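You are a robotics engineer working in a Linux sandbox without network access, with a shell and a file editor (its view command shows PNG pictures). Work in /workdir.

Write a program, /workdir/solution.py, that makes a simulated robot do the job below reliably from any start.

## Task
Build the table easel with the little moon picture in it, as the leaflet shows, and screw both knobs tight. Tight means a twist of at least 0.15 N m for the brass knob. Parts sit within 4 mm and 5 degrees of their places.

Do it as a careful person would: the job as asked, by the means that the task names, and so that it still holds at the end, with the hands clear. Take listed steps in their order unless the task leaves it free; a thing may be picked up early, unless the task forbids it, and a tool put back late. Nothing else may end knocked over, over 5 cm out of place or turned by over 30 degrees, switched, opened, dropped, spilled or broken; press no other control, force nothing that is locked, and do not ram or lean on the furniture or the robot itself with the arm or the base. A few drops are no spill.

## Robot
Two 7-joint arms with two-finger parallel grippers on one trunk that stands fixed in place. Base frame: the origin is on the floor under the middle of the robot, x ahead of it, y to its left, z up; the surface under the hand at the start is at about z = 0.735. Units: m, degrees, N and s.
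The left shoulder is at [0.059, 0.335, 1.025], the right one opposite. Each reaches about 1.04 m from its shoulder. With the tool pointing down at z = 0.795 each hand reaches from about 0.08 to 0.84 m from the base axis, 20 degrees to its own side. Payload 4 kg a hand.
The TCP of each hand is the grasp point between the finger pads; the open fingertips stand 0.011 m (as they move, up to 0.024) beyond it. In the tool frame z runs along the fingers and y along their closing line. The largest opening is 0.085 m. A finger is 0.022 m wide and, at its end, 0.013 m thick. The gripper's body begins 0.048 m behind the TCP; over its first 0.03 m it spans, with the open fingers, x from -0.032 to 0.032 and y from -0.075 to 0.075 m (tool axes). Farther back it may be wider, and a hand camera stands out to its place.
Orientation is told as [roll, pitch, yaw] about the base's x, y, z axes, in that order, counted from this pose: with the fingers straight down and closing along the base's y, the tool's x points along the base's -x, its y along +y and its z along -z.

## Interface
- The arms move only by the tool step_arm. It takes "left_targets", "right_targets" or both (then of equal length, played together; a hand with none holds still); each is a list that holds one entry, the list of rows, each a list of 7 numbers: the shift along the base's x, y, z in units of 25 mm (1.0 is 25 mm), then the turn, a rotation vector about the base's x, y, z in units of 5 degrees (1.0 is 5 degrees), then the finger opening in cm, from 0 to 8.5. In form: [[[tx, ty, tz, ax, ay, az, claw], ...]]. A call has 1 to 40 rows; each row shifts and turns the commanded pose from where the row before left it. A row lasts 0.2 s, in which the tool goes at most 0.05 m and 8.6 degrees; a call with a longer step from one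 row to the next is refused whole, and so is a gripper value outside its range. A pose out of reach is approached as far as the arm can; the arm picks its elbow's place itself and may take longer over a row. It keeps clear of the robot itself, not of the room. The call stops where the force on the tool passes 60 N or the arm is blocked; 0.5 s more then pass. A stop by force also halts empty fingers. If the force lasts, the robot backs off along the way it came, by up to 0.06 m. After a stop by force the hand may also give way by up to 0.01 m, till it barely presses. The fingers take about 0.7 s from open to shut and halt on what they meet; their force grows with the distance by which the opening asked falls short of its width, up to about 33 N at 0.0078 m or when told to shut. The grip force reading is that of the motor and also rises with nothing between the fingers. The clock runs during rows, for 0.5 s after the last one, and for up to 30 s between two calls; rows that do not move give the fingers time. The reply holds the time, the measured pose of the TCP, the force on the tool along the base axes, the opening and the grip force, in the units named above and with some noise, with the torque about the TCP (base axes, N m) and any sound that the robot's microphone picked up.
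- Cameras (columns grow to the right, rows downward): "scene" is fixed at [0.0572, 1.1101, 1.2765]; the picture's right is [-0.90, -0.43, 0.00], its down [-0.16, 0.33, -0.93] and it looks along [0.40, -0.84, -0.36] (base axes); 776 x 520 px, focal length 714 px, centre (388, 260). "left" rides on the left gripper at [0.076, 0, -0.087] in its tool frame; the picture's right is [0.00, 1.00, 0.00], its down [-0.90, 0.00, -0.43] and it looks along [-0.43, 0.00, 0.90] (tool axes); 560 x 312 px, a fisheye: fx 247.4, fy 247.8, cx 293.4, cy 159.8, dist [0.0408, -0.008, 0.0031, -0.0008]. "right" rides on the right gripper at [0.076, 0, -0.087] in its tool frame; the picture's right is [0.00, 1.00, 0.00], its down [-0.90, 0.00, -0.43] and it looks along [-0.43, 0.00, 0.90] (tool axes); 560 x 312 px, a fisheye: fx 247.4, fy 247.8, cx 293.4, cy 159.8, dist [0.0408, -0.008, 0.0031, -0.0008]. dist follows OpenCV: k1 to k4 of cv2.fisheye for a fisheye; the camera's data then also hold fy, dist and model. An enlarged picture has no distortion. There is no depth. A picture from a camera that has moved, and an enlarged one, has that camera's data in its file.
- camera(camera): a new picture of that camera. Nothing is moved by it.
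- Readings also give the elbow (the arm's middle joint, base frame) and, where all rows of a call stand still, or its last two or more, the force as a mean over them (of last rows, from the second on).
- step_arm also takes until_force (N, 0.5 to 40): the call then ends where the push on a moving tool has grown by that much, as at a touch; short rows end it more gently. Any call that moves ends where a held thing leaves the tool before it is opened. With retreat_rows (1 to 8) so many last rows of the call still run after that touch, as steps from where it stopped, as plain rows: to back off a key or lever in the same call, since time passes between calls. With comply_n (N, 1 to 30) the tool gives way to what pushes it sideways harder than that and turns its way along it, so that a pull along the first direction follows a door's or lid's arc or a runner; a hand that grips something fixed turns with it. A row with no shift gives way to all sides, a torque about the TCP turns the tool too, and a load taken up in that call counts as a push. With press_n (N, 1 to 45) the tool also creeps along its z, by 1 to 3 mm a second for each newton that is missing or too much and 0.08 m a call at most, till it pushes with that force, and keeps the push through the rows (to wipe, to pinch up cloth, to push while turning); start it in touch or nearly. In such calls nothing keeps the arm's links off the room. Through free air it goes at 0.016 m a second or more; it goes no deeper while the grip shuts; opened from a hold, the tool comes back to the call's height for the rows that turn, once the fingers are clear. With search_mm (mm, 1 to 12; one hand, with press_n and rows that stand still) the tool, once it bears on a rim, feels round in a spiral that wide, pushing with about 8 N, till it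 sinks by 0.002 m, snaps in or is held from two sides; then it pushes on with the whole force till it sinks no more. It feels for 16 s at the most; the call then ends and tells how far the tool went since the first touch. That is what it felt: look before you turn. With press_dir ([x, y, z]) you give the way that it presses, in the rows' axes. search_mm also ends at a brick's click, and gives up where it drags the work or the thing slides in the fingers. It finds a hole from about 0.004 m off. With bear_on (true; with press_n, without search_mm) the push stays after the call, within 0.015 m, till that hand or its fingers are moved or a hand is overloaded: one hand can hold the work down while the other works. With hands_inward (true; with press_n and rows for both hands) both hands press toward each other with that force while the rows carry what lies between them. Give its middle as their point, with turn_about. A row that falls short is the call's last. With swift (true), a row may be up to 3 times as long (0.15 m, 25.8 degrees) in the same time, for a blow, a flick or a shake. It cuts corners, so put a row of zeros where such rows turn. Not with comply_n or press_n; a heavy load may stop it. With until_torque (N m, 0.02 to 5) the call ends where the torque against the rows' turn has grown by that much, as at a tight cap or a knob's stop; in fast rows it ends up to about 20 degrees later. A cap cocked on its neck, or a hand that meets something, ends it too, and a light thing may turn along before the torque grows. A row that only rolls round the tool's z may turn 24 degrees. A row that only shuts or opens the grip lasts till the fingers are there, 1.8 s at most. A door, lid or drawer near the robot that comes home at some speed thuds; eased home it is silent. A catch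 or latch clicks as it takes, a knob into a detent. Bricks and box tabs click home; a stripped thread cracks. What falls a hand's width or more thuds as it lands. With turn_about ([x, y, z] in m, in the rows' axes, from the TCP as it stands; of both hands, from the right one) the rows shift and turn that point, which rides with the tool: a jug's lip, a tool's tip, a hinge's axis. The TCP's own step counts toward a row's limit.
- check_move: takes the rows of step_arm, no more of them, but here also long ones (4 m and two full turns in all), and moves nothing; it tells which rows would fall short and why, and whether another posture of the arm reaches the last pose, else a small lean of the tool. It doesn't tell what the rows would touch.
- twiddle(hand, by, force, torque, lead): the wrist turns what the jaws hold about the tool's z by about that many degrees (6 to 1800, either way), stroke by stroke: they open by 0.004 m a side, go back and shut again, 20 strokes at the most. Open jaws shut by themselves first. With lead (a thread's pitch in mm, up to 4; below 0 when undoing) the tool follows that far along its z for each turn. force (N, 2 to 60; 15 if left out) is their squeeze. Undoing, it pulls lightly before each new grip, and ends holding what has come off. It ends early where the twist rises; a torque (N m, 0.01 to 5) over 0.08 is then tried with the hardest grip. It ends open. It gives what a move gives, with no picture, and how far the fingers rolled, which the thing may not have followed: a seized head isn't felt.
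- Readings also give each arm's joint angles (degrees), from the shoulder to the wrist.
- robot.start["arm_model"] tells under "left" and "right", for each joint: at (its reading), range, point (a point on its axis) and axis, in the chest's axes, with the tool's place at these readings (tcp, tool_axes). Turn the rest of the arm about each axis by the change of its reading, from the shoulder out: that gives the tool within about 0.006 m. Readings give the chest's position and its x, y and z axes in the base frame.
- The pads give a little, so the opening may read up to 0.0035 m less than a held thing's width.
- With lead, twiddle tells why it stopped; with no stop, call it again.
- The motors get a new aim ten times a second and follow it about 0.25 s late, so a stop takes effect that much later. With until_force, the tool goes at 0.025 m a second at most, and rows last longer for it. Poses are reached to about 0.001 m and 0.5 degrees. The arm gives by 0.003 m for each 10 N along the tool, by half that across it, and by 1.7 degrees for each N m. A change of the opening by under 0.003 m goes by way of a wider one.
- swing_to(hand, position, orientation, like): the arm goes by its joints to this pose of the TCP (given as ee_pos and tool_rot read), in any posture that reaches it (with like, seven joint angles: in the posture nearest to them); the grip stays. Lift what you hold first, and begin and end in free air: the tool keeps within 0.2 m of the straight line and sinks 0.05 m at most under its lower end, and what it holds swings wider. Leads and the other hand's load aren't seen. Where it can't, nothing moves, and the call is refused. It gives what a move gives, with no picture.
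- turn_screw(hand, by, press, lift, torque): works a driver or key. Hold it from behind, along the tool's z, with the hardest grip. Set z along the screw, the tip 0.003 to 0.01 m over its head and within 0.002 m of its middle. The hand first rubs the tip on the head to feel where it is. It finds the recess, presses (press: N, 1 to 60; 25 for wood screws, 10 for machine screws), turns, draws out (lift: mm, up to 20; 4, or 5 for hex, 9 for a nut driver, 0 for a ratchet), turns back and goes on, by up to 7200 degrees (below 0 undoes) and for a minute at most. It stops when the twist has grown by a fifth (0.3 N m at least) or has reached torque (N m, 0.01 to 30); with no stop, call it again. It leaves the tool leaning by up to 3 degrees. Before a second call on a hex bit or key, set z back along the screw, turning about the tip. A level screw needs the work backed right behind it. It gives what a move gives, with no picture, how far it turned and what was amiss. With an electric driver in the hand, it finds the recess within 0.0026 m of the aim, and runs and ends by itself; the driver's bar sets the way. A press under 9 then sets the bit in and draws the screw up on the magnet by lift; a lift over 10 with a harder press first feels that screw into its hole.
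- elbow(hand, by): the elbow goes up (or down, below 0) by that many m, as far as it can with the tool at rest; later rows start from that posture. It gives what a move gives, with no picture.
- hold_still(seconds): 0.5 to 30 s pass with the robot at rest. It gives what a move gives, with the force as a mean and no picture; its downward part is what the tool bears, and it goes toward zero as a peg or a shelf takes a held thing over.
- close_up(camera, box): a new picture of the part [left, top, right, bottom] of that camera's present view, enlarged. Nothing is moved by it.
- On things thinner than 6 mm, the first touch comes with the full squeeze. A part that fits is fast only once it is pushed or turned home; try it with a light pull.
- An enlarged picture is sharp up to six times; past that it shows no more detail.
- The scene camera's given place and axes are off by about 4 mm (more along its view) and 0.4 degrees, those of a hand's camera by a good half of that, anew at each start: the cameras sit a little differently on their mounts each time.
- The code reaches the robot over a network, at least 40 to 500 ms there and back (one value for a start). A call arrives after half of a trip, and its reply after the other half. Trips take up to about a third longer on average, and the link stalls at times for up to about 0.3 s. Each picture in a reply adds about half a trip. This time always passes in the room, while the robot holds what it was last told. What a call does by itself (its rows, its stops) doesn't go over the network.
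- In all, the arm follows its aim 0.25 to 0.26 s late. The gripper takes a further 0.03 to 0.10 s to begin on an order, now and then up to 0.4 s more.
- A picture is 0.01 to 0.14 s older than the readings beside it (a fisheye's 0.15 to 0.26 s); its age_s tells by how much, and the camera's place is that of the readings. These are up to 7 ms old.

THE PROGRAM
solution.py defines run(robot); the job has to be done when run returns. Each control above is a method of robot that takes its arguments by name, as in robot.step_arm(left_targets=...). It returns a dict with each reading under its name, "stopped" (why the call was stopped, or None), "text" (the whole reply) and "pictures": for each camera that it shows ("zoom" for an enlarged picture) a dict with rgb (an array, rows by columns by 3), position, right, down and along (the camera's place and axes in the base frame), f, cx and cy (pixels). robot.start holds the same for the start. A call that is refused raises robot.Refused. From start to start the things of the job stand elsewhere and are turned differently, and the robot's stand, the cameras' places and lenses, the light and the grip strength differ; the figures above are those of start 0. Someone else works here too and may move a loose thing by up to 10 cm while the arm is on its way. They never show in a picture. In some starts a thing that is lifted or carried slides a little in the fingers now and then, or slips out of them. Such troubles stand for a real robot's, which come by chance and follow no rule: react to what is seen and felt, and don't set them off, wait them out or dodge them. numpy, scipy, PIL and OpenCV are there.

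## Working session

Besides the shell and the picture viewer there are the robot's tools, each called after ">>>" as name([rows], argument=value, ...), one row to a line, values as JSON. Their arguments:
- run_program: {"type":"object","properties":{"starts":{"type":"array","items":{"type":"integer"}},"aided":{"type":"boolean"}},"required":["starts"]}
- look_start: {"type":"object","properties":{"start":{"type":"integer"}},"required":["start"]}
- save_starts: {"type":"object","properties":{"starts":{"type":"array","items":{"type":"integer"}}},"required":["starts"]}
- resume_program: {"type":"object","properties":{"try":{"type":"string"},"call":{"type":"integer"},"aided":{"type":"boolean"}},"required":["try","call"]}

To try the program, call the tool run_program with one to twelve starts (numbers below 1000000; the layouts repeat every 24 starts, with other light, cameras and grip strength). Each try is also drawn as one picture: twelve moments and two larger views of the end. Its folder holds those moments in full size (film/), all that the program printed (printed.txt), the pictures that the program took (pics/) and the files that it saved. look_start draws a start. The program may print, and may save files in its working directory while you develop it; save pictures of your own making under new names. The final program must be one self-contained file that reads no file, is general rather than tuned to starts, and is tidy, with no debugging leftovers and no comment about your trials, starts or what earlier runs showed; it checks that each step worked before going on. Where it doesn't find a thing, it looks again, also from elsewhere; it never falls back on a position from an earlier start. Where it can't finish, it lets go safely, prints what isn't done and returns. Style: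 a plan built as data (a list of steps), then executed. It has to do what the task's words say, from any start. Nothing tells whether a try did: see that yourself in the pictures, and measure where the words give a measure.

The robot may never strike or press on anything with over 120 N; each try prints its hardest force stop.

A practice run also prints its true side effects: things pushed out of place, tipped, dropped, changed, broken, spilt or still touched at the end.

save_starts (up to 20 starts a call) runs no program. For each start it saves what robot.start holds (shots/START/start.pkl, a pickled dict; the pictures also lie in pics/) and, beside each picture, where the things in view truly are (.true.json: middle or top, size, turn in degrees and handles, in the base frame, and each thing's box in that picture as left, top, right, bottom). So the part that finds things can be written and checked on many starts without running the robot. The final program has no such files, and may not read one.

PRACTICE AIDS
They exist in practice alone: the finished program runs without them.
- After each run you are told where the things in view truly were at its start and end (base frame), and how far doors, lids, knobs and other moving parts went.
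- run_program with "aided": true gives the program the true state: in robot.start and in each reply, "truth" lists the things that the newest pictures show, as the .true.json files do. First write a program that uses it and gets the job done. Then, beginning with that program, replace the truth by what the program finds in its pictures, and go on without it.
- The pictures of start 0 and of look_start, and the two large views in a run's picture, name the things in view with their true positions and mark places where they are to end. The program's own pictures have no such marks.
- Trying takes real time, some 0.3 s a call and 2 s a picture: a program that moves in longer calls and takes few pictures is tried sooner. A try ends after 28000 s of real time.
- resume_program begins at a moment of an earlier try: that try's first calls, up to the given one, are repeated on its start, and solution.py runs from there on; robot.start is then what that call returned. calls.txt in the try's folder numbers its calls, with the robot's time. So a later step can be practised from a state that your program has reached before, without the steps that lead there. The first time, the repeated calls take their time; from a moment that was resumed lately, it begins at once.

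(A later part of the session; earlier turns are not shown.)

```bash
cd /workdir; cat dev/u4.py dev/rl.py dev/tr.sh dev/sub.py dev/tw.py; grep -h "TROUBLE" runs/028_*/trace.txt | cut -c1-200; python3 dev/tw.py 028 2>&1 | cut -c1-220 | head -40
```

```text
from rl import *
import re,time
def poses(r):
    cur={}; out={}
    for l in open(f'/workdir/runs/{r}/trace.txt'):
        m=re.match(r'(\d+) ',l)
        if not m: continue
        for h,p,rot,w in re.findall(r' ([LR]) n\d+ p(\[.*?\]) r(\[.*?\]) F.*? w([\d.]+)',l):
            cur['left' if h=='L' else 'right']=(frame(np.array(eval(p))*MM,Rotation.from_euler('xyz',eval(rot),degrees=True).as_matrix())@DOWN,float(w)*MM)
        out[int(m[1])]=(dict(cur),l)
    return out
def state(r,n,D,P):
    cps=sorted(int(re.search(r'cp(\d+)',f)[1]) for f in glob.glob(f'/workdir/runs/{r}/cp*.pkl')); w=checkpoint(r,max(c for c in cps if c<n))
    for a in w.arms: a.pose,a.width=P[n][0][a.name]
    for p,(nm,pose) in zip(w.parts,D[n]['parts']):
        if p.place is None: p.put(pose,None)
        else: p.pose=pose
    return w
if __name__=='__main__':
  for r in sys.argv[1:]:
    D=views(r); P=poses(r)
    for n in sorted(D):
        if 'line_up/_pic' not in P[n][1]: continue
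        w=state(r,n,D,P); arm=[a for a in w.arms if a.name==D[n]['arm']][0]
        if arm.width>.07: continue
        part=min((p for p in w.parts if p.place is None and p.shape in FITTINGS),key=lambda p:np.linalg.norm(p.middle-arm.pose[:3,3])); part.put(part.pose,arm)
        v=mkview(D[n]); before=part.local; w.picture=lambda *a:v; t0=time.time()
        el=gripped_elsewhere(w,arm); sh=find_in_hand(w,arm,[v])
        print(r,n,part.shape.name,'elsewhere' if el else '-', '%.2f'%sh,fmt(part.local@inverse(before)),'near' if part.shape.near(part.local,before,3*MM,7) else 'SLID','%.1fs'%(time.time()-t0))
"""load real-run logs"""
from lib import *
import lib,io,os,warnings
warnings.filterwarnings('ignore', message='Gimbal')
class U(pickle.Unpickler):
    def find_class(s,m,n): return lib.__dict__[n] if n in('Part','Arm','Workplace','Boxes','View','Grip','Move') else super().find_class(m,n)
    def persistent_load(s,p):
        if p[0]=='shape': return next(v for v in lib.__dict__.values() if isinstance(v,Shape) and v.name==p[1])
        if p[0]=='robot': return None
        return list(FITTINGS.values())[p[1]].places[p[2]]
def rundir(r): return glob.glob(f'/workdir/runs/{r}')[0] if '_' in r else None
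def checkpoint(r,n):
    k,state,start=U(open(f'/workdir/runs/{r}/cp{n}.pkl','rb')).load(); w=Workplace.__new__(Workplace); w.__dict__.update(state); w.start=start; return w
def records(r,name):
    out=[]
    with open(f'/workdir/runs/{r}/{name}.pkl','rb') as f:
        try:
            while True: out.append(pickle.load(f))
        except EOFError: return out
SH={v.name:v for v in lib.__dict__.values() if isinstance(v,Shape)}
def mkview(d,mount=None):
    g=d['given']; v=View(dict(rgb=cv2.imdecode(d['jpg'],1),position=g[:3,3],right=g[:3,0],down=g[:3,1],along=g[:3,2],f=d['focal'],cx=d['centre'][0]+.5,cy=d['centre'][1]+.5),d['mount'] if mount is None else mount,Boxes(*d['blockers'])); v.n=d['n']; v.arm=d['arm']; v.parts=d['parts']; return v
def views(r):
    if os.path.exists(f'/workdir/runs/{r}/views.pkl'): return {d['n']:d for d in records(r,'views')}
    return {d['n']:d for d in (pickle.load(open(f,'rb')) for f in glob.glob(f'/workdir/runs/{r}/view*.pkl'))}
def fmt(pose): return '(%.1f %.1f %.1f | %.1f %.1f %.1f)' % (*(pose[:3, 3] * 1e3), *Rotation.from_matrix(pose[:3, :3]).as_euler('xyz', degrees=True))
#!/bin/bash
# tr.sh run from to : compact trace
awk -v a=$2 -v b=$3 '/^[0-9]/{n=$1} n>=a&&n<=b' /workdir/runs/$1/trace.txt | grep -v close_up | sed -E "s/\[\"(left|right) joints allow[^\"]*\"(\]|, )//; s/step_arm +//; s/travel\/drive/tr/; s/\/drive>/>/; s/<.*\/([a-z_]+\/[a-z_]+)>/<\1>/; s/, / /g; s/'//g" | cut -c1-${4:-200}
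def sub(f,a,b):
    f='/workdir/'+f; s=open(f).read(); assert s.count(a)==1,(f,a,s.count(a)); open(f,'w').write(s.replace(a,b))
import re,sys,numpy as np
from scipy.spatial.transform import Rotation as R
for r in sys.argv[1:]:
    print(r); prev=None; out=''
    for l in open(f'/workdir/runs/{r}/trace.txt'):
        if l.startswith('!!') and 'screw' in l: out+='\n'+l.strip()[:80]
        if l.startswith('== ') and 'screw' in l: out+='\n'+l.strip()
        m=re.search(r'^(\d+) .* ([LR]) n\d+ p(\[.*?\]) r(\[.*?\]) F(\[.*?\]) T(\[.*?\]) w([\d.]+)',l)
        if not m: continue
        p,rot,F,T=(np.array(eval(m[k])) for k in (3,4,5,6)); M=R.from_euler('xyz',rot,degrees=True); z=M.apply([0,0,-1])
        d=0 if prev is None else (M*prev.inv()).as_rotvec(degrees=True)@z; prev=M
        if 'tighten/roll' in l: out+=' %.2f/%.1f/%.0f'%(-T@z,float(m[7]),p[2]%100)
        elif 'run_down/tighten/drive' in l: out+='\n   %s press z%.1f:'%(m[1],p[2]%100)
        elif 'run_down/roll' in l: out+=' [%d%s]'%(d%360 if d<-20 else d,'S%.2f'%(-T@z) if 'STOP' in l else '')
    print(out)
!! TROUBLE the mast slipped out of the fingers mount/carry_out/go/travel/drive/order
!! TROUBLE the top bar slipped out of the fingers mount/carry_out/go/travel/drive/order
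!! TROUBLE the knob slipped out of the fingers mount/pick_up/pick_up/drive/order
!! TROUBLE the mast slipped out of the fingers mount/pick_up/pick_up/drive/order
!! TROUBLE the ledge slipped out of the fingers mount/carry_out/go/travel/drive/order
!! TROUBLE the mast slipped out of the fingers mount/pick_up/pick_up/drive/order
!! TROUBLE the ledge slipped out of the fingers mount/carry_out/go/travel/drive/order
!! TROUBLE the ledge does not go in mount/carry_out
!! TROUBLE CRASH Traceback (most recent call last):
!! TROUBLE the base did not stay in its place find_parts/calibrate
!! TROUBLE there is no way to move the picture mount/next_move
!! TROUBLE the knob has slid in the fingers mount/carry_out/line_up/measure/measure_grip
!! TROUBLE the mast slipped out of the fingers mount/carry_out/go/travel/drive/order
!! TROUBLE the knob slipped out of the fingers mount/pick_up/pick_up/drive/order
!! TROUBLE the knob has slid in the fingers mount/carry_out/line_up/measure/measure_grip
!! TROUBLE there is no way to move the knob mount/next_move
!! TROUBLE there is no way to move the knob mount/next_move
!! TROUBLE there is no way to move the knob mount/next_move
!! TROUBLE there is no way to move the knob mount/next_move
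!! TROUBLE there is no way to move the knob mount/next_move
!! TROUBLE there is no way to move the knob mount/next_move
!! TROUBLE the mast slipped out of the fingers mount/pick_up/pick_up/drive/order
!! TROUBLE there is no room to grip the mast mount/pick_up/pick_up
!! TROUBLE the fingers did not close on the mast as they should mount/pick_up/pick_up
!! TROUBLE there is no room to grip the picture mount/pick_up/pick_up
!! TROUBLE the knob has slid in the fingers mount/carry_out/line_up/measure/measure_grip
!! TROUBLE CRASH Traceback (most recent call last):
!! TROUBLE the mast is not plain to see mount/carry_out/line_up/measure
!! TROUBLE CRASH Traceback (most recent call last):
!! TROUBLE the fingers did not close on the ledge as they should mount/pick_up/pick_up
028
Traceback (most recent call last):
  File "/workdir/dev/tw.py", line 5, in <module>
    for l in open(f'/workdir/runs/{r}/trace.txt'):
             ~~~~^^^^^^^^^^^^^^^^^^^^^^^^^^^^^^^^
FileNotFoundError: [Errno 2] No such file or directory: '/workdir/runs/028/trace.txt'
```

```bash
cd /workdir; python3 dev/tw.py $(ls runs | grep 028_) 2>&1 | cut -c1-260 | head -70; for r in 41 29 51; do echo; echo "#### $r"; grep -n -B7 -A1 -E "no room to grip|did not close|did not stay|no way to move the picture" runs/028_start$r/trace.txt | grep -v "^[0-9]*-      " | cut -c1-230; done
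```

```text
028_start24

== 9 screw the first knob tight call 401 cpu70 [277] [265] [266] [267] [266] [266] [197] [69] [17S-0.02]
   470 press z46.2: 0.19/26.0/46 0.17/26.0/46 0.12/25.8/46 0.02/25.8/46 0.19/25.3/45 0.26/25.3/45 0.26/25.3/45
== 11 screw the second knob tight call 520 cpu74 [274] [258] [260] [260] [261] [260] [197] [64] [50S-0.03]
   587 press z45.8: 0.17/25.2/46 0.15/25.2/46 0.19/25.2/46 0.22/25.2/46 0.28/25.2/46
028_start25

== 9 screw the first knob tight call 375 cpu66 [264] [259] [259] [260] [259] [259] [199] [59] [64S-0.01]
   445 press z45.4: 0.16/25.0/45 0.21/25.0/45 0.24/25.0/45 0.18/25.6/45
== 11 screw the second knob tight call 524 cpu76 [280] [259] [258] [259] [258] [259] [199] [59] [70S-0.06]
   592 press z46.5: 0.11/25.2/46 0.17/25.2/46 0.24/25.2/46 0.23/25.2/46
028_start26

== 9 screw the first knob tight call 362 cpu39 [273] [264] [265] [266] [266] [266] [197] [69] [20S0.03]
   430 press z45.3: 0.14/25.2/45 0.25/25.2/45 0.24/25.2/45 0.24/25.2/45
== 11 screw the second knob tight call 476 cpu43 [274] [261] [259] [259] [258] [259] [199] [59] [53S-0.04]
   546 press z45.9: 0.18/25.8/46 0.14/25.8/46 0.19/25.8/46 0.23/25.8/46 0.27/25.8/46
028_start28

028_start29

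== 9 screw the first knob tight call 381 cpu52 [274] [257] [258] [259] [257] [257] [198] [59] [94S-0.01]
   447 press z46.5: 0.09/25.2/46 0.17/25.2/46 0.19/25.2/46 0.25/25.2/46 0.26/25.2/46
== 11 screw the second knob tight call 496 cpu56 [272] [255] [256] [255] [256] [256] [196] [59] [94S-0.08]
   562 press z46.2: 0.17/25.1/46 0.19/25.1/46 0.16/25.1/46 0.24/25.1/46
028_start30

== 9 screw the first knob tight call 372 cpu42 [274] [264] [265] [265] [265] [264] [196] [68] [25S-0.03]
   439 press z46.2: 0.16/25.3/46 0.18/25.3/46 0.26/25.3/46 0.25/25.3/46
== 11 screw the second knob tight call 505 cpu47 [276] [258] [259] [259] [259] [259] [199] [60] [52S-0.09]
   572 press z46.1: 0.01/25.2/46 0.10/25.2/45 0.21/25.2/45 0.20/25.2/45 0.20/25.2/45 0.25/25.2/45
028_start32

== 9 screw the first knob tight call 387 cpu51 [270] [258] [257] [258] [258] [258] [198] [59] [84S-0.01]
   452 press z46.3: 0.08/25.9/46 0.06/25.5/45 0.09/25.3/44 0.18/25.3/44 0.21/25.3/44 0.21/25.3/44 0.19/25.7/43
028_start36

== 9 screw the first knob tight call 326 cpu41 [275] [257] [257] [257] [257] [257] [198] [59] [92S-0.01]
   395 press z46.7: 0.14/25.3/47 0.17/25.3/46 0.26/25.3/46 0.24/25.7/46
== 11 screw the second knob tight call 461 cpu46 [267] [256] [256] [257] [256] [255] [197] [59] [85S-0.04]
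   526 press z46.3: 0.08/25.3/46 0.17/25.3/46 0.20/25.3/46 0.23/25.3/46 0.23/25.3/46
028_start37

== 9 screw the first knob tight call 321 cpu49 [270] [255] [256] [255] [256] [254] [197] [59] [85S-0.04]
   386 press z45.8: 0.17/25.6/46 0.22/25.6/46 0.25/25.6/46 0.31/25.6/46
== 11 screw the second knob tight call 429 cpu53 [267] [258] [257] [257] [256] [257] [198] [59] [71S-0.06]
   498 press z45.7: 0.07/25.4/46 0.17/25.4/46 0.21/25.4/45 0.18/25.4/45 0.24/25.4/45
028_start41

028_start43

028_start51

== 9 screw the first knob tight call 288 cpu49 [267] [257] [257] [257] [258] [257] [197] [59] [77S0.03]
   355 press z46.5: 0.18/25.0/46 0.20/25.0/46 0.17/25.0/46 0.16/25.0/46 0.22/25.0/46
== 11 screw the second knob tight call 399 cpu53 [276] [252] [254] [254] [254] [254] [199] [54] [77S-0.06]
   467 press z46.4: 0.16/25.1/46 0.15/25.1/46 0.13/25.1/46 0.16/25.1/46 0.20/25.1/46 0.23/25.1/46 0.30/25.1/46

#### 41
102-   MOVE mast left grip (-21.3 -0.0 103.1 | -180.0 -65.0 -0.0) from (398.9 63.4 742.0 | 167.5 90.0 171.9) to (501.1 -12.7 750.0 | 10.0 0.0 14.5) mount
103-72 t161.7 step_arm   L n9 p[499.8, 93.8, 909.4] r[8.3, -11.9, 180.0] F[-0.8, -0.8, 0.6] T[0.01, 0.06, 0.0] w85.2   <pick_up/pick_up/aim/travel/drive>
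104-73 t161.7 close_up {'camera': 'left', 'box': [245, 0, 335, 186]}    <action/mount/pick_up/pick_up/_pic/picture>
105-   refit mast 0.8 (397.9 63.5 742.0 | 162.9 90.0 167.4) moved (0.0 0.2 -0.9 | -0.1 -0.0 0.0) [0.77]
106-74 t163.7 step_arm   L n4 p[525.6, 73.2, 817.6] r[0.1, -24.8, -175.9] F[0.7, 0.0, -0.3] T[0.02, -0.01, -0.01] w85.2   <pick_up/pick_up/go/travel/drive>
107-75 t163.7 close_up {'camera': 'left', 'box': [246, 15, 336, 232]}    <action/mount/pick_up/pick_up/_pic/picture>
108-   refit mast 0.89 (397.8 63.8 742.0 | 41.7 90.0 46.2) moved (0.0 0.3 -0.0 | 0.0 -0.0 -0.0) [0.88]
109:!! TROUBLE there is no room to grip the mast mount/pick_up/pick_up
--
128-82 t172.6 close_up {'camera': 'left', 'box': [247, 20, 337, 254]}    <action/mount/pick_up/pick_up/_pic/picture>
129-   refit mast 0.84 (397.9 63.8 742.0 | 11.4 90.0 15.8) moved (0.0 -0.1 -0.2 | 0.1 -0.0 -0.0) [0.8]
130-83 t174.5 step_arm   L n1 p[511.7, 72.5, 821.2] r[-0.1, -11.9, -175.5] F[-0.3, -0.4, -0.1] T[0.0, 0.02, 0.0] w32.1   <mount/pick_up/pick_up/set_claw/drive>
131-84 t175.8 step_arm   L n3 p[505.9, 72.8, 796.9] r[-0.1, -11.9, -175.4] F[-0.2, 0.6, -0.5] T[0.01, 0.0, -0.03] w32.1   <mount/pick_up/pick_up/settle/drive>
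132-85 t177.9 step_arm {'until_force': 6}  L n7 p[500.5, 71.8, 774.0] r[-0.1, -11.9, -175.4] F[-0.2, -0.2, 0.6] T[0.04, 0.02, 0.0] w32.1 STOP[row 7 (left hand): touch]  <mount/pick_up/pick_up/feel/drive>
133-86 t178.8 step_arm   L n1 p[500.7, 71.9, 774.1] r[-0.1, -11.9, -175.4] F[-0.4, 0.1, 0.4] T[0.04, -0.01, -0.01] w32.1   <mount/pick_up/pick_up/open_and_leave/drive>
134-87 t180.5 step_arm   L n5 p[513.7, 72.7, 832.6] r[0.0, -11.8, -175.5] F[0.2, -0.3, -0.1] T[0.01, -0.01, 0.02] w32.1   <mount/pick_up/pick_up/open_and_leave/drive>
135:!! TROUBLE the fingers did not close on the mast as they should mount/pick_up/pick_up
--
381-   MOVE picture left grip (0.0 0.0 111.8 | 180.0 0.0 180.0) from (665.4 120.0 743.0 | -0.0 -0.0 -100.0) to (450.1 -20.8 799.1 | -10.6 -0.0 -165.4) mount
382-248 t476.9 step_arm   L n10 p[622.5, 93.8, 959.2] r[8.7, 6.4, -118.6] F[-0.2, -0.2, -0.1] T[-0.05, 0.01, 0.0] w85.0   <pick_up/pick_up/aim/travel/drive>
383-249 t476.9 close_up {'camera': 'left', 'box': [243, 0, 355, 205]}    <action/mount/pick_up/pick_up/_pic/picture>
384-   refit picture 0.98 (661.4 121.2 743.0 | -1.8 -0.0 -100.7) moved (-0.5 -4.1 -0.1 | -1.8 -0.0 -0.7) [0.97]
385-250 t478.8 step_arm   L n4 p[667.4, 120.6, 915.6] r[-1.8, 0.0, -100.6] F[0.0, 0.3, 0.3] T[0.03, 0.02, -0.01] w85.0   <pick_up/pick_up/go/travel/drive>
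386-251 t478.8 close_up {'camera': 'left', 'box': [247, 31, 337, 264]}    <action/mount/pick_up/pick_up/_pic/picture>
387-   refit picture 0.97 (661.2 121.9 743.0 | -1.8 -0.0 -100.7) moved (-0.6 -0.4 0.0 | 0.0 0.0 0.0) [0.94]
388:!! TROUBLE there is no room to grip the picture mount/pick_up/pick_up

#### 29
46-44 t83.8 step_arm   R n16 p[581.2, 114.1, 893.4] r[-10.5, 3.8, 154.7] F[0.7, -0.2, 0.3] T[-0.05, -0.01, -0.02] w85.1   <find_parts/calibrate/go/travel/drive>
47-45 t85.2 elbow {'hand': 'right', 'by': 0.4}  R n0 p[581.2, 113.9, 893.3] r[-10.5, 3.8, 154.8] F[0.0, -0.3, -0.3] T[0.05, 0.03, -0.04] w85.1   <action/find_parts/calibrate/go/travel>
48-46 t87.1 step_arm   R n6 p[571.0, 148.3, 904.3] r[-8.4, 6.3, 116.3] F[-0.7, 0.5, -0.4] T[-0.05, 0.01, 0.03] w85.1   <find_parts/calibrate/go/travel/drive>
49-47 t88.2 elbow {'hand': 'right', 'by': 0.4}  R n0 p[570.9, 148.9, 904.9] r[-8.5, 6.3, 116.4] F[-0.6, 0.0, 0.7] T[0.03, 0.01, -0.02] w85.1   <action/find_parts/calibrate/go/travel>
50-48 t89.2 step_arm   R n2 p[568.9, 155.6, 907.4] r[-9.4, 7.3, 108.7] F[-0.1, 0.3, 0.2] T[0.0, 0.02, -0.04] w85.1   <find_parts/calibrate/go/travel/drive>
51-49 t89.2 close_up {'camera': 'right', 'box': [189, 0, 388, 197]}    <attempt/action/find_parts/calibrate/_pic/picture>
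52-50 t92.8 step_arm   R n14 p[545.3, -333.2, 1066.2] r[-8.9, 20.0, 177.6] F[0.1, 1.1, -0.6] T[0.02, -0.01, 0.0] w85.1   <find_parts/calibrate/park/travel/drive>
53:!! TROUBLE the base did not stay in its place find_parts/calibrate
--
342-241 t404.5 step_arm   L n21 p[547.0, 331.2, 1069.1] r[8.6, 19.8, -177.5] F[0.4, 0.5, 0.4] T[0.02, 0.02, -0.01] w22.7   <mount/review/park/travel/drive>
343-242 t405.8 step_arm   L n1 p[547.0, 331.2, 1069.0] r[8.6, 19.8, -177.5] F[-0.9, 0.7, 0.1] T[0.01, -0.01, -0.06] w85.1   <mount/review/park/set_claw/drive>
344-243 t408.3 step_arm   R n9 p[547.8, -330.4, 1068.9] r[-9.0, 19.8, 177.6] F[0.1, -0.3, -0.3] T[0.02, 0.02, 0.01] w85.1   <mount/review/park/travel/drive>
345-244 t408.3 close_up {'camera': 'left', 'box': [143, 0, 443, 200]}    <attempt/action/mount/review/_pic/picture>
346-245 t408.3 close_up {'camera': 'right', 'box': [143, 0, 443, 200]}    <attempt/action/mount/review/_pic/picture>
347-246 t426.0 elbow {'hand': 'left', 'by': -0.07}  L n0 p[546.8, 331.2, 1068.8] r[8.5, 19.8, -177.5] F[0.6, -0.2, -0.6] T[0.02, 0.02, 0.0] w85.1   <attempt/action/mount/next_move/lower_elbow>
348-247 t429.7 elbow {'hand': 'right', 'by': -0.07}  R n0 p[547.6, -330.6, 1068.5] r[-9.0, 19.7, 177.6] F[0.4, -0.6, -0.8] T[0.04, -0.04, 0.0] w85.1   <attempt/action/mount/next_move/lower_elbow>
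349:!! TROUBLE there is no way to move the picture mount/next_move

#### 51
185-131 t269.6 step_arm   R n1 p[516.5, -251.2, 831.4] r[0.0, -0.1, 171.6] F[0.1, 0.4, 0.3] T[0.03, 0.01, -0.01] w22.9   <mount/pick_up/pick_up/set_claw/drive>
186-132 t271.1 step_arm   R n3 p[515.6, -252.2, 806.7] r[0.0, -0.1, 171.6] F[0.6, 0.6, -0.3] T[0.04, 0.01, 0.0] w22.9   <mount/pick_up/pick_up/settle/drive>
187-133 t273.5 step_arm {'until_force': 6}  R n8 p[515.6, -252.8, 771.7] r[0.0, -0.1, 171.5] F[0.1, 0.8, 0.0] T[0.01, 0.02, 0.0] w22.9   <mount/pick_up/pick_up/feel/drive>
188-134 t274.9 step_arm   R n1 p[515.5, -252.8, 772.0] r[0.0, -0.1, 171.6] F[0.6, 0.2, 0.2] T[-0.03, -0.02, 0.01] w0.1   <mount/pick_up/pick_up/set_claw/drive>
189-135 t276.0 step_arm   R n1 p[515.5, -252.8, 771.9] r[0.0, -0.1, 171.6] F[-0.7, -0.4, -0.1] T[0.02, 0.02, -0.02] w0.1   <mount/pick_up/pick_up/open_and_leave/drive>
190-136 t277.2 step_arm   R n1 p[515.5, -252.8, 771.9] r[0.0, -0.1, 171.6] F[0.7, -0.1, 0.3] T[0.03, 0.03, 0.01] w22.8   <pick_up/pick_up/open_and_leave/set_claw/drive>
191-137 t279.2 step_arm   R n6 p[515.6, -252.2, 832.4] r[0.0, -0.1, 171.6] F[-0.5, -0.8, 0.3] T[0.01, 0.03, 0.0] w22.8   <mount/pick_up/pick_up/open_and_leave/drive>
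192:!! TROUBLE the fingers did not close on the ledge as they should mount/pick_up/pick_up
```

```bash
cd /workdir; cat > /tmp/e.py <<'EOF'
import sys; sys.path.insert(0,'dev'); from sub import sub
sub('src/70_mounting.py','''        twists = [0.0] * 4
        while (inverse(arm.pose) @ seated)[2, 3] > 0 and arm.wrist < 120:
            roll(work, arm, 8 if np.mean(twists[-2:]) < 0.08 else 3, press_n=STEADYING)
            twists.append(-arm.torque @ arm.pose[:3, 2])
            if np.mean(twists[-3:]) > TIGHT or np.mean(twists[-4:]) > TIGHT_ENOUGH:
                return True
        if len(twists) > 10''','''        twists, firm_steps = [0.0] * 4, 0
        while (inverse(arm.pose) @ seated)[2, 3] > 0 and arm.wrist < 120 and firm_steps < 5:
            roll(work, arm, 8 if np.mean(twists[-2:]) < 0.08 else 3, press_n=STEADYING)
            twists.append(-arm.torque @ arm.pose[:3, 2])
            firm_steps += np.mean(twists[-4:]) > TIGHT_ENOUGH
            if np.mean(twists[-3:]) > TIGHT:
                return True
        if firm_steps:
            return True
        if len(twists) > 10''')
sub('src/50_handling.py','''def gripped_elsewhere(work, arm):
    """Whether a picture shows plainly that the fingers have closed on another stretch of a long part than was meant."""
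    def evidence(slide):
        pose = fit(shape, part.pose @ frame(slide * shape.lengthwise), views, screens, IN_HAND, arm.pose, MEDIUM)
        return support(shape, pose, views, screens, 0.8)[0]

    part = work.held(arm)
    if part.shape not in (MAST, LEDGE, PICTURE, BAR):
        return False
    shape, views, screens = work.whole(part), [work.picture(arm, [part])], work.screens(part)
    return max(evidence(side * step / 100) for side in (-1, 1) for step in range(2, 10)) > 2 * max(evidence(0), 4) + 3


''','')
sub('src/50_handling.py','''def check_loose(work, part, views, spread):
    """Fit a part that is about to be gripped; it counts as lost if it is not about where it was."""
    picture = work.one(PICTURE)
    if part is picture:
        seen = work.refit(part, views, (6, 6, 0.3, 3, 0.1, 4), part.pose, windows=COARSE[1:])
    else:
        seen = work.refit(part, views, spread, windows=MEDIUM)
''','''def lies_elsewhere(work, part, views, spread, pivot=None):
    """Whether the views show plainly that a long part is somewhere else along its own length than was thought."""
    def rated(slide):
        pose = fit(shape, part.pose @ frame(slide * shape.lengthwise), views, screens, spread, pivot, MEDIUM)
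        return support(shape, pose, views, screens, 0.8)

    if part.shape not in (MAST, LEDGE, PICTURE, BAR):
        return False
    shape, screens = work.whole(part), work.screens(part)
    evidence, share = rated(0)
    return share < 0.35 or max(rated(side * cm / 100)[0] for side in (-1, 1) for cm in range(2, 10)) > evidence + 6


def check_loose(work, part, views, spread):
    """Fit a part that is about to be gripped; it counts as lost if it is not about where it was."""
    picture = work.one(PICTURE)
    if part is picture:
        seen = work.refit(part, views, (6, 6, 0.3, 3, 0.1, 4), part.pose, windows=COARSE[1:])
    else:
        seen = work.refit(part, views, spread, windows=MEDIUM)
    seen = seen and not lies_elsewhere(work, part, views, spread)
''')
sub('src/50_handling.py','''    if blocked or not 0.6 * grip.width < arm.width < grip.width + 2 * MM or gripped_elsewhere(work, arm):
''','''    if (blocked or not 0.6 * grip.width < arm.width < grip.width + 2 * MM
            or lies_elsewhere(work, part, [work.picture(arm, [part])], IN_HAND, arm.pose)):
''')
sub('src/70_mounting.py','''                views = [views[0], *views[2:], self.watch_across(views[-1])]
        raise Trouble(f'the {(self.base if self.base.lost else self.part).shape.name} is not plain to see')''','''                views = [views[0], *views[2:], self.watch_across(views[-1])]
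        self.part.lost = not self.base.lost
        raise Trouble(f'the {(self.base if self.base.lost else self.part).shape.name} is not plain to see')''')
sub('src/60_finding.py','''    for part in work.parts:
        if part.lost and part.shape in FITTINGS:
            find_fallen(work, part, views)
        elif part.lost:
            part.pose = search_table(work, work.whole(part), views, part, 1.5)
        part.lost = False
    for arm in work.arms:
        if work.held(arm):
            put_back(work, arm)
        work.park(arm)
''','''    for part in work.parts:
        if part.lost and not any(map(part.rides, work.arms)):
            if part.shape in FITTINGS:
                find_fallen(work, part, views)
            else:
                part.pose = search_table(work, work.whole(part), views, part, 1.5)
            part.lost = False
    for arm in work.arms:
        if work.held(arm):
            put_back(work, arm)
        work.park(arm)
    if len(idle) < len(work.arms):
        review(work)
''')
sub('dev/tail.py','''def search_anyhow(work, part, views, *a):
    t0 = time.process_time(); pose = _search_anyhow(work, part, views, *a)''','''def search_anyhow(work, part, views, *a, **k):
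    t0 = time.process_time(); pose = _search_anyhow(work, part, views, *a, **k)''')
EOF
python3 /tmp/e.py; ./build.sh dev "MOST_TRIES=6"; cat dev/lib.py | head -20; cat dev/why.py; dev/tr.sh 028_start29 247 262 220
```

```text
import glob,sys,time,pickle
sys.path.insert(0,'/workdir/dev')
exec(compile(''.join(open(f).read() for f in sorted(glob.glob('/workdir/src/*.py'))),'/tmp/all.py','exec'))
open('/tmp/all.py','w').write(''.join(open(f).read() for f in sorted(glob.glob('/workdir/src/*.py'))))
np.set_printoptions(suppress=True,linewidth=200,precision=3)
def overlay(view,items,sc=1.0,blockers=Boxes()):
    im=np.ascontiguousarray((255*(view.image/255.)**.75).astype(np.uint8)[...,::-1]); im=cv2.resize(im,None,fx=sc,fy=sc)
    for shape,pose in items:
        if pose is None: continue
        p,al,m,w=match(shape,pose,view,blockers,2.4)
        for u,mm,ww in zip((view.project(p)+.5)*sc-.5,m,w):
            cv2.circle(im,(int(u[0]*16),int(u[1]*16)),18,(255,0,0) if ww>.5 and abs(mm)<1.2 else (0,0,255),-1,cv2.LINE_AA,4)
    return im
def sheet(ims,cols,out='/tmp/m.png'):
    ims=list(ims)
    while len(ims)%cols: ims.append(ims[0]*0)
    cv2.imwrite(out,np.vstack([np.hstack(ims[i:i+cols]) for i in range(0,len(ims),cols)]))
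from rl import *
import collections
def ftool(p):
    sw,tw=swing_twist(p); return '(%d,%d,%d lean%d az%d tw%d)'%(*p[:3,3]*1e3,np.degrees(np.linalg.norm(sw)),heading(p[:3,2]),tw)
def why_follow(arm,joints,path):
    for k,g in enumerate(path):
        tr=arm.follow(joints,[g])
        if tr is None: return 'row %d/%d %s j=%s'%(k,len(path),'slack' if arm.slack(g)<0 else 'joint',joints.round().astype(int))
        joints=tr[0]
def blocker(work,arm,part,grip,poses):
    h=hand_boxes(min(OPEN,grip.width+.008))+finger_boxes(grip.width)
    things=[('room',work.room),('arm',work.other(arm).boxes())]+[(p.shape.name,p.boxes()) for p in work.parts if not p.rides(part)]
    return '+'.join(n for n,b in things if min(h.at(p).gap(b) for p in poses)<=.0004)
def explain(work,part,grips,tgts,way,rise,n=4):
      for arm in work.arms:
        ob=work.obstacles(arm,part); load=work.load(part); C=collections.Counter(); shown=0
        for gi,grip in enumerate(grips):
          for t in tgts:
            picks,puts=picking(part.pose,grip,rise),placing(t,grip,way)
            if max(map(arm.strain,picks))>99: C['pick '+('reach' if min(map(arm.slack,picks))<.004 else 'strain')]+=1; continue
            if not room_to_open(arm,grip,picks,ob): C['pick '+blocker(work,arm,part,grip,picks)]+=1; continue
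            if hand_boxes(grip.width+.008).at(grip.pose).gap(load)<=0: C['self']+=1; continue
            if max(map(arm.strain,puts))>99: C['put '+('reach' if min(map(arm.slack,puts))<.004 else 'strain')]+=1; continue
            if not room_to_open(arm,grip,puts,ob): C['put '+blocker(work,arm,part,grip,puts)]+=1; continue
            C['static ok']+=1
            if shown<n:
                shown+=1; f=route(arm,arm.pose,arm.joints,picks[0],hand_boxes(OPEN),ob+load.at(part.pose))
                if not f: print('   ',gi,'no route to pick',ftool(picks[0]),hand_boxes(OPEN).at(picks[0]).gap(ob),[why_follow(arm,arm.joints,glide(arm.pose,picks[0],lw)) for lw in(0,1)]); continue
                j=arm.follow(f[1],picks[1:]); j=j[-1] if j else f[1]
                g=route(arm,picks[-1],j,puts[0],hand_boxes(grip.width)+load.at(inverse(grip.pose)),ob)
                print('   ',gi,'pick j',j.round(),ftool(puts[0]),'carry',g and g[1].round(), '' if g else [why_follow(arm,j,glide(picks[-1],puts[0],lw)) for lw in(0,1)], g and why_follow(arm,g[1],[p for a,b in zip(puts,puts[1:]) for p in glide(a,b)]))
        print(arm.name,arm.joints.round(),dict(C))
def explain_mount(work,fitting,part):
    print('base',work.one(BASE).pose[:2,3],heading(work.one(BASE).pose[:3,0]),part.shape.name,part.pose[:2,3])
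    for place in fitting.places:
        if not any(place is p.place for p in work.parts): explain(work,part,MOUNTING_GRIPS[part.shape],targets(fitting,work.one(BASE).pose,place),fitting.way,fitting.rise*Z)
247 t429.7 elbow {hand: right by: -0.07}  R n0 p[547.6 -330.6 1068.5] r[-9.0 19.7 177.6] F[0.4 -0.6 -0.8] T[0.04 -0.04 0.0] w85.1   <next_move/lower_elbow>
!! TROUBLE there is no way to move the picture mount/next_move
      base (632.1 114.7 734.9 | -0.0 -0.0 89.8)  
      picture (827.7 332.5 743.0 | 0.0 -0.0 -64.4)  
      picture holder (827.8 333.1 735.0 | -0.0 -0.0 -64.2)  
      ledge (631.3 114.8 784.3 | -10.0 -0.0 89.8) placed 
      top bar (661.1 -142.8 735.0 | 0.0 -0.0 -99.2)  
      mast (638.2 64.7 750.0 | 10.7 0.0 -90.2) placed 
      mast (638.5 164.7 750.0 | 10.7 0.0 -90.2) placed 
      knob (568.2 358.1 735.0 | -0.0 -0.0 120.6)  
      knob (513.9 166.8 735.0 | -0.0 0.0 -120.8)  
== 6 stand the picture on the ledge call 247 cpu42
248 t434.4 swing_to {hand: left position: [0.546 0.331 1.069] orientation: [8.991 19.821 -177.562] like: [0.0 5.0 5.0 100.0 -10.0 55.0 10.0]}  L n0 p[546.3 330.7 1068.6] r[9.2 19.8 -177.5] F[-0.1 -0.7 0.2] T[0.02 -0.02 0
249 t439.3 swing_to {hand: right position: [0.546 -0.331 1.069] orientation: [-8.991 19.821 177.562] like: [0.0 5.0 5.0 100.0 -10.0 55.0 10.0]}  R n0 p[546.6 -330.2 1068.5] r[-9.0 19.7 177.4] F[0.0 0.5 0.3] T[0.02 0.01 0
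   MOVE picture holder left grip (0.0 -28.4 18.5 | -180.0 30.0 -90.0) from (827.8 333.1 735.0 | -0.0 -0.0 -64.2) to (754.1 320.0 735.0 | 0.0 0.0 -64.2) SHIFT
252 t446.0 L n21 p[768.0 320.9 953.0] r[-7.3 -28.0 31.0] F[-0.1 1.1 -0.1] T[0.02 0.03 0.03] w85.1   <aim/tr>
   refit picture holder 0.73 (828.5 333.7 735.0 | 0.0 -0.0 -62.9) moved (-0.3 0.9 -0.0 | 0.0 0.0 1.3) [0.64]
254 t447.7 L n5 p[776.4 305.8 803.8] r[-0.4 -29.7 27.3] F[-0.3 -0.2 0.2] T[-0.01 0.0 0.01] w85.1   <go/tr>
   refit picture holder 0.74 (829.9 334.5 735.0 | 0.0 0.0 -63.3) moved (-0.1 1.6 0.0 | -0.0 0.0 -0.4) [0.68]
256 t449.0 L n3 p[788.4 313.0 784.0] r[0.1 -29.8 26.6] F[0.0 0.5 0.8] T[0.0 -0.01 0.0] w85.1   <pick_up/settle>
257 t451.2 {until_force: 6}  L n8 p[805.1 322.0 753.9] r[0.1 -29.8 26.6] F[-0.4 0.1 -1.1] T[-0.01 -0.01 -0.02] w85.1   <pick_up/feel>
258 t452.7 L n1 p[804.9 321.6 754.9] r[0.1 -29.9 26.6] F[-0.2 0.7 -0.5] T[0.01 0.0 0.02] w80.5   <pick_up/set_claw>
259 t453.6 L n2 p[805.2 321.8 765.4] r[0.0 -29.8 26.6] F[-0.1 0.1 -0.8] T[-0.02 0.02 -0.03] w80.5   <pick_up/pick_up>
260 t454.8 L n3 p[729.7 306.7 767.3] r[0.0 -30.2 26.0] F[0.0 0.1 -0.8] T[-0.04 0.02 -0.03] w80.5   <go/tr>
   refit picture holder 0.93 (755.9 318.8 746.9 | -1.3 0.1 -64.2) moved (0.6 0.6 -0.6 | -1.5 0.1 -0.2) [0.9]
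262 t455.9 {until_force: 3}  L n2 p[729.1 307.7 759.6] r[0.0 -30.1 26.0] F[0.0 0.8 -1.5] T[0.01 0.04 -0.01] w80.5   <set_down/feel>
```

```bash
cd /workdir; cat dev/kin.py dev/kall.sh; ls runs/028_start29/cp*
```

```text
import lib
from lib import *
from ds import *
import traceback,os
G=lib.__dict__
def layout(s):
    T={}
    for f in glob.glob(f'/workdir/shots/{s}/pics/*.true.json'):
        for t in json.load(open(f))['things']: T[(t['name'],tuple(t['centre']))]=t
    if s in STARTS:
        for t in load(s)[1]:
            if not any(k[0]==t['name'] and np.linalg.norm(np.subtract(k[1],t['centre']))<.01 for k in T): T[(t['name'],tuple(t['centre']))]=t
    return list(T.values())
NM={'easel base':(BASE,(0,.016,0)),'little moon picture':(PICTURE,(0,0,0)),'easel ledge':(LEDGE,(0,-.0075,0)),'easel top bar':(BAR,(0,-.0075,0)),'easel mast':(MAST,(0,0,.09)),'brass knob':(KNOB,(0,0,0))}
class Fake:
    class Refused(Exception): pass
    def __init__(s,start):
        s.start=start; s.arms={n:Arm(n,start) for n in('left','right')}; s.clock=0; s.swings=s.elbows=0; s.want=0.014
    def reply(s):
        r={'stopped':None,'text':''}
        for n,a in s.arms.items():
            r.update({n+'_ee_pos':a.pose[:3,3],n+'_tool_rot':Rotation.from_matrix((a.pose@DOWN)[:3,:3]).as_euler('xyz',degrees=True),n+'_joint angles':a.joints,n+'_gripper_width':a.width,n+'_ft_force':np.zeros(3),n+'_wrist_torque':np.zeros(3)})
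        return r
    def step_arm(s,left_targets=None,right_targets=None,**o):
        for n,t in(('left',left_targets),('right',right_targets)):
            if not t: continue
            a=s.arms[n]; assert len(t[0])<=40
            for r in t[0]:
                assert np.linalg.norm(r[:3])<=2 and np.linalg.norm(r[3:6])*5<=(24 if abs(unit(np.array(r[3:6]))@a.pose[:3,2])>.9999 else 8.6),r
                g=frame(a.pose[:3,3]+np.array(r[:3])*.025,rodrigues(np.radians(r[3:6])*5)@a.pose[:3,:3])
                a.joints=a.step(a.joints,g)
                if (a.joints<a.limits[:,0]-2).any() or (a.joints>a.limits[:,1]+2).any() or a.slack(g)<-.003: print('   !! falls short',n,a.joints.round(),round(a.slack(g),3))
                a.pose=g; a.width=max(r[6]/100,s.want if r[6]<=0.71 else 0); s.clock+=.2
        s.clock+=.8; return s.reply()
    def swing_to(s,hand,position,orientation,like):
        a=s.arms[hand]; a.joints=np.array(like); a.pose=frame(position,Rotation.from_euler('xyz',orientation,degrees=True).as_matrix())@DOWN
        for g in glide(a.forward(a.joints)[0],a.pose,step=.01,angle=2): a.joints=a.step(a.joints,g)
        if os.environ.get('V'): print(hand,a.joints.round(),round(a.droop(a.joints)))
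        pass; s.swings+=1; s.clock+=3; return s.reply()
    def elbow(s,hand,by):
        a=s.arms[hand]
        if by<0:
            z=a.forward(a.joints)[2][3,2]+by; goal=a.forward(a.joints)[0]; sg=-a.side*int(os.environ.get('SIDE',1))
            while a.forward(a.joints)[2][3,2]>z:
                _,axes,points=a.forward(a.joints); sp=3*np.linalg.svd(np.hstack([cross(axes,goal[:3,3]-points),axes]).T)[2][-1]
                a.joints=a.step(a.joints,goal,max(sp,-sp,key=lambda w:sg*a.droop(a.joints+w)))
            if hand=='left': s.work.note.append('LOW%d'%a.droop(a.joints))
        else: a.joints=a.lifted(a.joints)
        s.clock+=2; s.elbows+=1; return s.reply()
    def twiddle(s,**k): s.clock+=10; return s.reply()
class DV:
    def __init__(s,arm): s.pose=arm.pose@HAND_CAMERA
    def shows(s,p,b): return np.ones(len(p))
def setup(work,T,jig=None):
    leaf=[t for t in T if t['name']=='leaflet'][0]; work.edge=0.3065+round((leaf['centre'][0]-.32-.3065)/.05)*.05
    work.leaflet=LEAFLET.boxes.at(on_table(leaf['centre'][0]-.095,leaf['centre'][1],leaf['yaw']))
    work.room=TABLE.boxes.at(on_table(work.edge,0,0))+work.leaflet.grown(.004)
    for t in T:
        c=t['centre']
        if t['name'] in NM:
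            sh,off=NM[t['name']]; work.parts.append(Part(sh,on_table(c[0],c[1],t['yaw']+(90 if sh is MAST else 0))@sh.rest@shift(*-np.array(off))))
        elif 'foot_top_z' in t and t['name'] not in('leaflet','picture holder'):
            work.room+=Boxes([on_table(c[0],c[1],t['yaw'])],[(t['size'][0]/2+.012,t['size'][1]/2+.012,t['foot_top_z'][1]-TABLE_Z+.02)])
    find_holder(work,[])
    if jig: jig(work)
    for arm in work.arms:
        work.go(arm,viewpoint(np.array([0.55,0.22*arm.side,TABLE_Z]),0.45,0,0,90*arm.side)); work.go(arm,viewpoint(np.array([0.5,0.25*arm.side,TABLE_Z]),0.45,0,0,180))
    for arm in work.arms:
        arm.park=G['park_pose'](work,arm) if 'park_pose' in G else viewpoint(np.array([work.edge+0.15,0.28*arm.side,TABLE_Z]),0.45,-45*arm.side,12,180); work.park(arm)
Workplace.picture=lambda self,arm,subjects=():DV(arm)
Workplace.refit=lambda self,*a,**k:True
G['support']=lambda *a,**k:(1,1)
G['confirm']=lambda work,arm,part,in_base,views:setattr(part,'local',in_base) or True
G['has_moved']=G['gripped_elsewhere']=lambda *a:False
def _rd(work,arm,seated):
    for k in range(2): regrip(work,arm,seated,-STROKE); roll(work,arm,STROKE-arm.wrist)
G['run_down']=_rd
_pick=pick_up
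def pick(work,move):
    work.robot.want=move.grip.width; part=move.part
    p=part.pose@move.grip.pose; q=move.target@move.grip.pose
    work.note.append('%s:%s%d/%d'%(part.shape.name.split()[-1][:3],move.arm.name[0].upper(),np.degrees(np.arccos(-p[2,2].clip(-1,1))),np.degrees(np.arccos(-q[2,2].clip(-1,1))))+('' if move.place is not None else '*(%d,%d,%d)'%(*(move.target-part.pose)[:2,3]*1e3,angle_between(move.target,part.pose))))
    return _pick(work,move)
G['pick_up']=pick
_feel=Workplace.feel
def feel(self,arm,goal,force,pace=.005,**o):
    if pace==.0007: goal=goal@shift(z=-.006)
    return _feel(self,arm,goal,force,pace,**o) or (.006 if pace==.002 else 0)
Workplace.feel=feel
def sim(s,jig=None):
    r=Fake(pickle.load(open(f'/workdir/shots/{s}/start.pkl','rb'))); work=r.work=Workplace(r); work.note=[]; t0=time.time(); res='ok'; n=0
    try:
        setup(work,layout(s),jig)
        while (st:=first(st for st in PLAN if not st.done(work))):
            n+=1; st.action(work,*st.arguments)
            if n>22: raise Trouble('loop')
        clear_hands(work)
    except Exception as e: res='FAIL %s <%s>'%(e,'/'.join(f.name for f in traceback.extract_tb(e.__traceback__)[1:]))
    print(s,res,' '.join(work.note),'sw%d el%d t%d cpu%d'%(r.swings,r.elbows,r.clock,time.time()-t0),flush=True); return work
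if __name__=='__main__':
    for s in map(int,sys.argv[1:]): sim(s)
#!/bin/bash
export OMP_NUM_THREADS=1 OPENBLAS_NUM_THREADS=1
cd /workdir/dev; echo "${@:2}" | tr ' ' '\n' | xargs -P2 -I{} timeout 150 python3 $1 {} 2>&1 | cut -c1-330
runs/028_start29/cp0.pkl
runs/028_start29/cp106.pkl
runs/028_start29/cp12.pkl
runs/028_start29/cp145.pkl
runs/028_start29/cp168.pkl
runs/028_start29/cp205.pkl
runs/028_start29/cp240.pkl
runs/028_start29/cp247.pkl
runs/028_start29/cp266.pkl
runs/028_start29/cp304.pkl
runs/028_start29/cp342.pkl
runs/028_start29/cp381.pkl
runs/028_start29/cp457.pkl
runs/028_start29/cp496.pkl
runs/028_start29/cp50.pkl
runs/028_start29/cp571.pkl
runs/028_start29/cp88.pkl
```

```bash
cd /workdir/dev; sed -i "s/G\['has_moved'\]=G\['gripped_elsewhere'\]/G['has_moved']=G['lies_elsewhere']/" kin.py; cat > kcp.py <<'EOF'
"""kin sim from a real checkpoint: kcp.py RUN CP"""
from kin import *
import rl,why
def from_cp(r,n):
    w=rl.checkpoint(r,n); f=Fake(w.start); f.work=w; w.robot=f; w.note=[]; w.views=[]
    for a in w.arms: b=f.arms[a.name]; b.joints,b.pose,b.width=a.joints.copy(),a.pose.copy(),a.width
    return w
def go_on(w,most=22):
    t0=time.time(); tries=Counter()
    while (st:=first(st for st in PLAN if not st.done(w))) and tries[st.words]<4:
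        tries[st.words]+=1
        try: st.action(w,*st.arguments)
        except Trouble as e: w.note.append('[%s]'%e)
    print('FAIL' if st else 'ok',' '.join(w.note),'cpu%d'%(time.time()-t0))
if __name__=='__main__': go_on(from_cp(sys.argv[1],int(sys.argv[2])))
EOF
export OMP_NUM_THREADS=1; cat > /tmp/x.py <<'EOF'
from kcp import *
w=from_cp('028_start29',240); review(w)
print([a.joints.round() for a in w.arms],[a.posture.round() for a in w.arms])
p=w.one(PICTURE); h=w.one(HOLDER)
H=holds(w,h,SHIFTING_GRIPS[HOLDER]); print(len(H),[(x.arm.name,round(x.cost,2)) for x in H])
print(bool(choose_staging(w,p)))
why.explain(w,h,SHIFTING_GRIPS[HOLDER],[on_table(.754,.32,-64)],[LIFT*Z],[shift(z=LIFT)])
EOF
cp /tmp/x.py x1.py; python3 x1.py
```

```text
[array([  7.,  11.,  17.,  95., -17.,  57.,  15.]), array([ -9.,  11.,  -2.,  94., -12.,  56.,  11.])] [array([ -1.,  11.,   7.,  94., -15.,  57.,  13.]), array([  0.,   5.,   5., 100., -10.,  55.,  10.])]
4 [('left', np.float64(0.74)), ('left', np.float64(0.89)), ('left', np.float64(0.93)), ('left', np.float64(1.16))]
False
    0 no route to pick (757,299,792 lean49 az25 tw-154) 0.005135189301402182 ['row 4/9 joint j=[ 22  26  23 105  -9  21  -7]', 'row 23/44 joint j=[  7  29   0 104  37  18 135]']
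    2 pick j [  7.  60.   0.  69.  34.  29. 120.] (728,307,765 lean29 az26 tw26) carry [ 14.  53.   8.  87.  36.  18. 111.]  row 0/3 joint j=[ 14  53   8  87  36  18 111]
    4 no route to pick (767,303,801 lean37 az25 tw25) 0.011575579526717061 ['row 16/21 joint j=[15 41 10 93 25 19 87]', 'row 20/26 joint j=[  28   44   32   93  -21   18 -150]']
left [  7.  11.  17.  95. -17.  57.  15.] {'static ok': 3, 'put strain': 1, 'self': 1}
right [ -9.  11.  -2.  94. -12.  56.  11.] {'pick reach': 5}
```

```bash
cd /workdir/dev; python3 -c "
from rl import *
w=checkpoint('028_start29',240)
print(w.arms[0].limits.T, w.arms[1].limits.T)"; grep -n "EASY_JOINTS\|limits" ../src/*.py; ls ../shots; sed -n 1,40p t9.py | head -50; grep -l "jig" *.py
```

```text
[[-173. -124. -173.    4. -173. -115. -173.]
 [ 173.  124.  173.  143.  173.  115.  173.]] [[-173. -124. -173.    4. -173. -115. -173.]
 [ 173.  124.  173.  143.  173.  115.  173.]]
../src/30_arms.py:13:EASY_JOINTS = np.array([(-100, 100), (-35, 90), (-100, 100), (4, 136), (-145, 145), (18, 114), (-168, 168)])
../src/30_arms.py:78:        self.limits = np.array(model['range']) + (2, -2)
../src/30_arms.py:156:    def follow(self, joints, path, limits=EASY_JOINTS):
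../src/30_arms.py:157:        """The joint angles along a path, or None where the arm would not get through it within the limits."""
../src/30_arms.py:165:            if ((joints < np.minimum(limits[:, 0], before)) | (joints > np.maximum(limits[:, 1], before))).any():
../src/30_arms.py:190:        spare = np.minimum(bends - EASY_JOINTS[3:, 0], EASY_JOINTS[3:, 1] - bends)
../src/40_workplace.py:280:def rehearse(arm, joints, path, moving, obstacles, margin, limits=EASY_JOINTS):
../src/40_workplace.py:285:    track = arm.follow(joints, path, limits)
../src/40_workplace.py:334:        joints = rehearse(arm, joints, leg, moving, obstacles, margin, arm.limits)
../src/40_workplace.py:339:                end = rehearse(arm, joints, rest, moving, obstacles, margin, arm.limits)
0
1
10
11
12
13
14
15
16
17
18
19
2
3
4
5
6
7
8
9
from rl import *
for r in ('025_start31','025_start27'):
  D=views(r); F=records(r,'fits')
  for f in F:
    if f['name']=='picture' and any(D[x[0]]['arm']=='right' for x in f['views']) and f['before'][2,3]>.78:
        V=[mkview(D[x[0]],x[1]) for x in f['views']]; inner=Boxes.join(SH[a].inner.at(p) for j,(a,p) in enumerate(f['parts']) if j!=f['k'])
        armpose=[v for v in V if v.arm=='left'][0].given@inverse(HAND_CAMERA)
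        sh=picture_shape(10,()); p=best_fit(sh,[armpose@n@inverse(armpose)@f['before'] for n in SLIPS],V,inner,.8,spread=IN_HAND,pivot=armpose,windows=COARSE[2:])
        q=fit(sh,f['before'],V,inner,IN_HAND,armpose,COARSE[2:]) if p is None else p
        print(f['n'],p is not None,[round(float(support(sh,q,[v],inner,.8)[1]),2) for v in V],round(float(support(sh,q,V,inner,.8)[1]),2),fmt(inverse(armpose)@q))
kin.py
```

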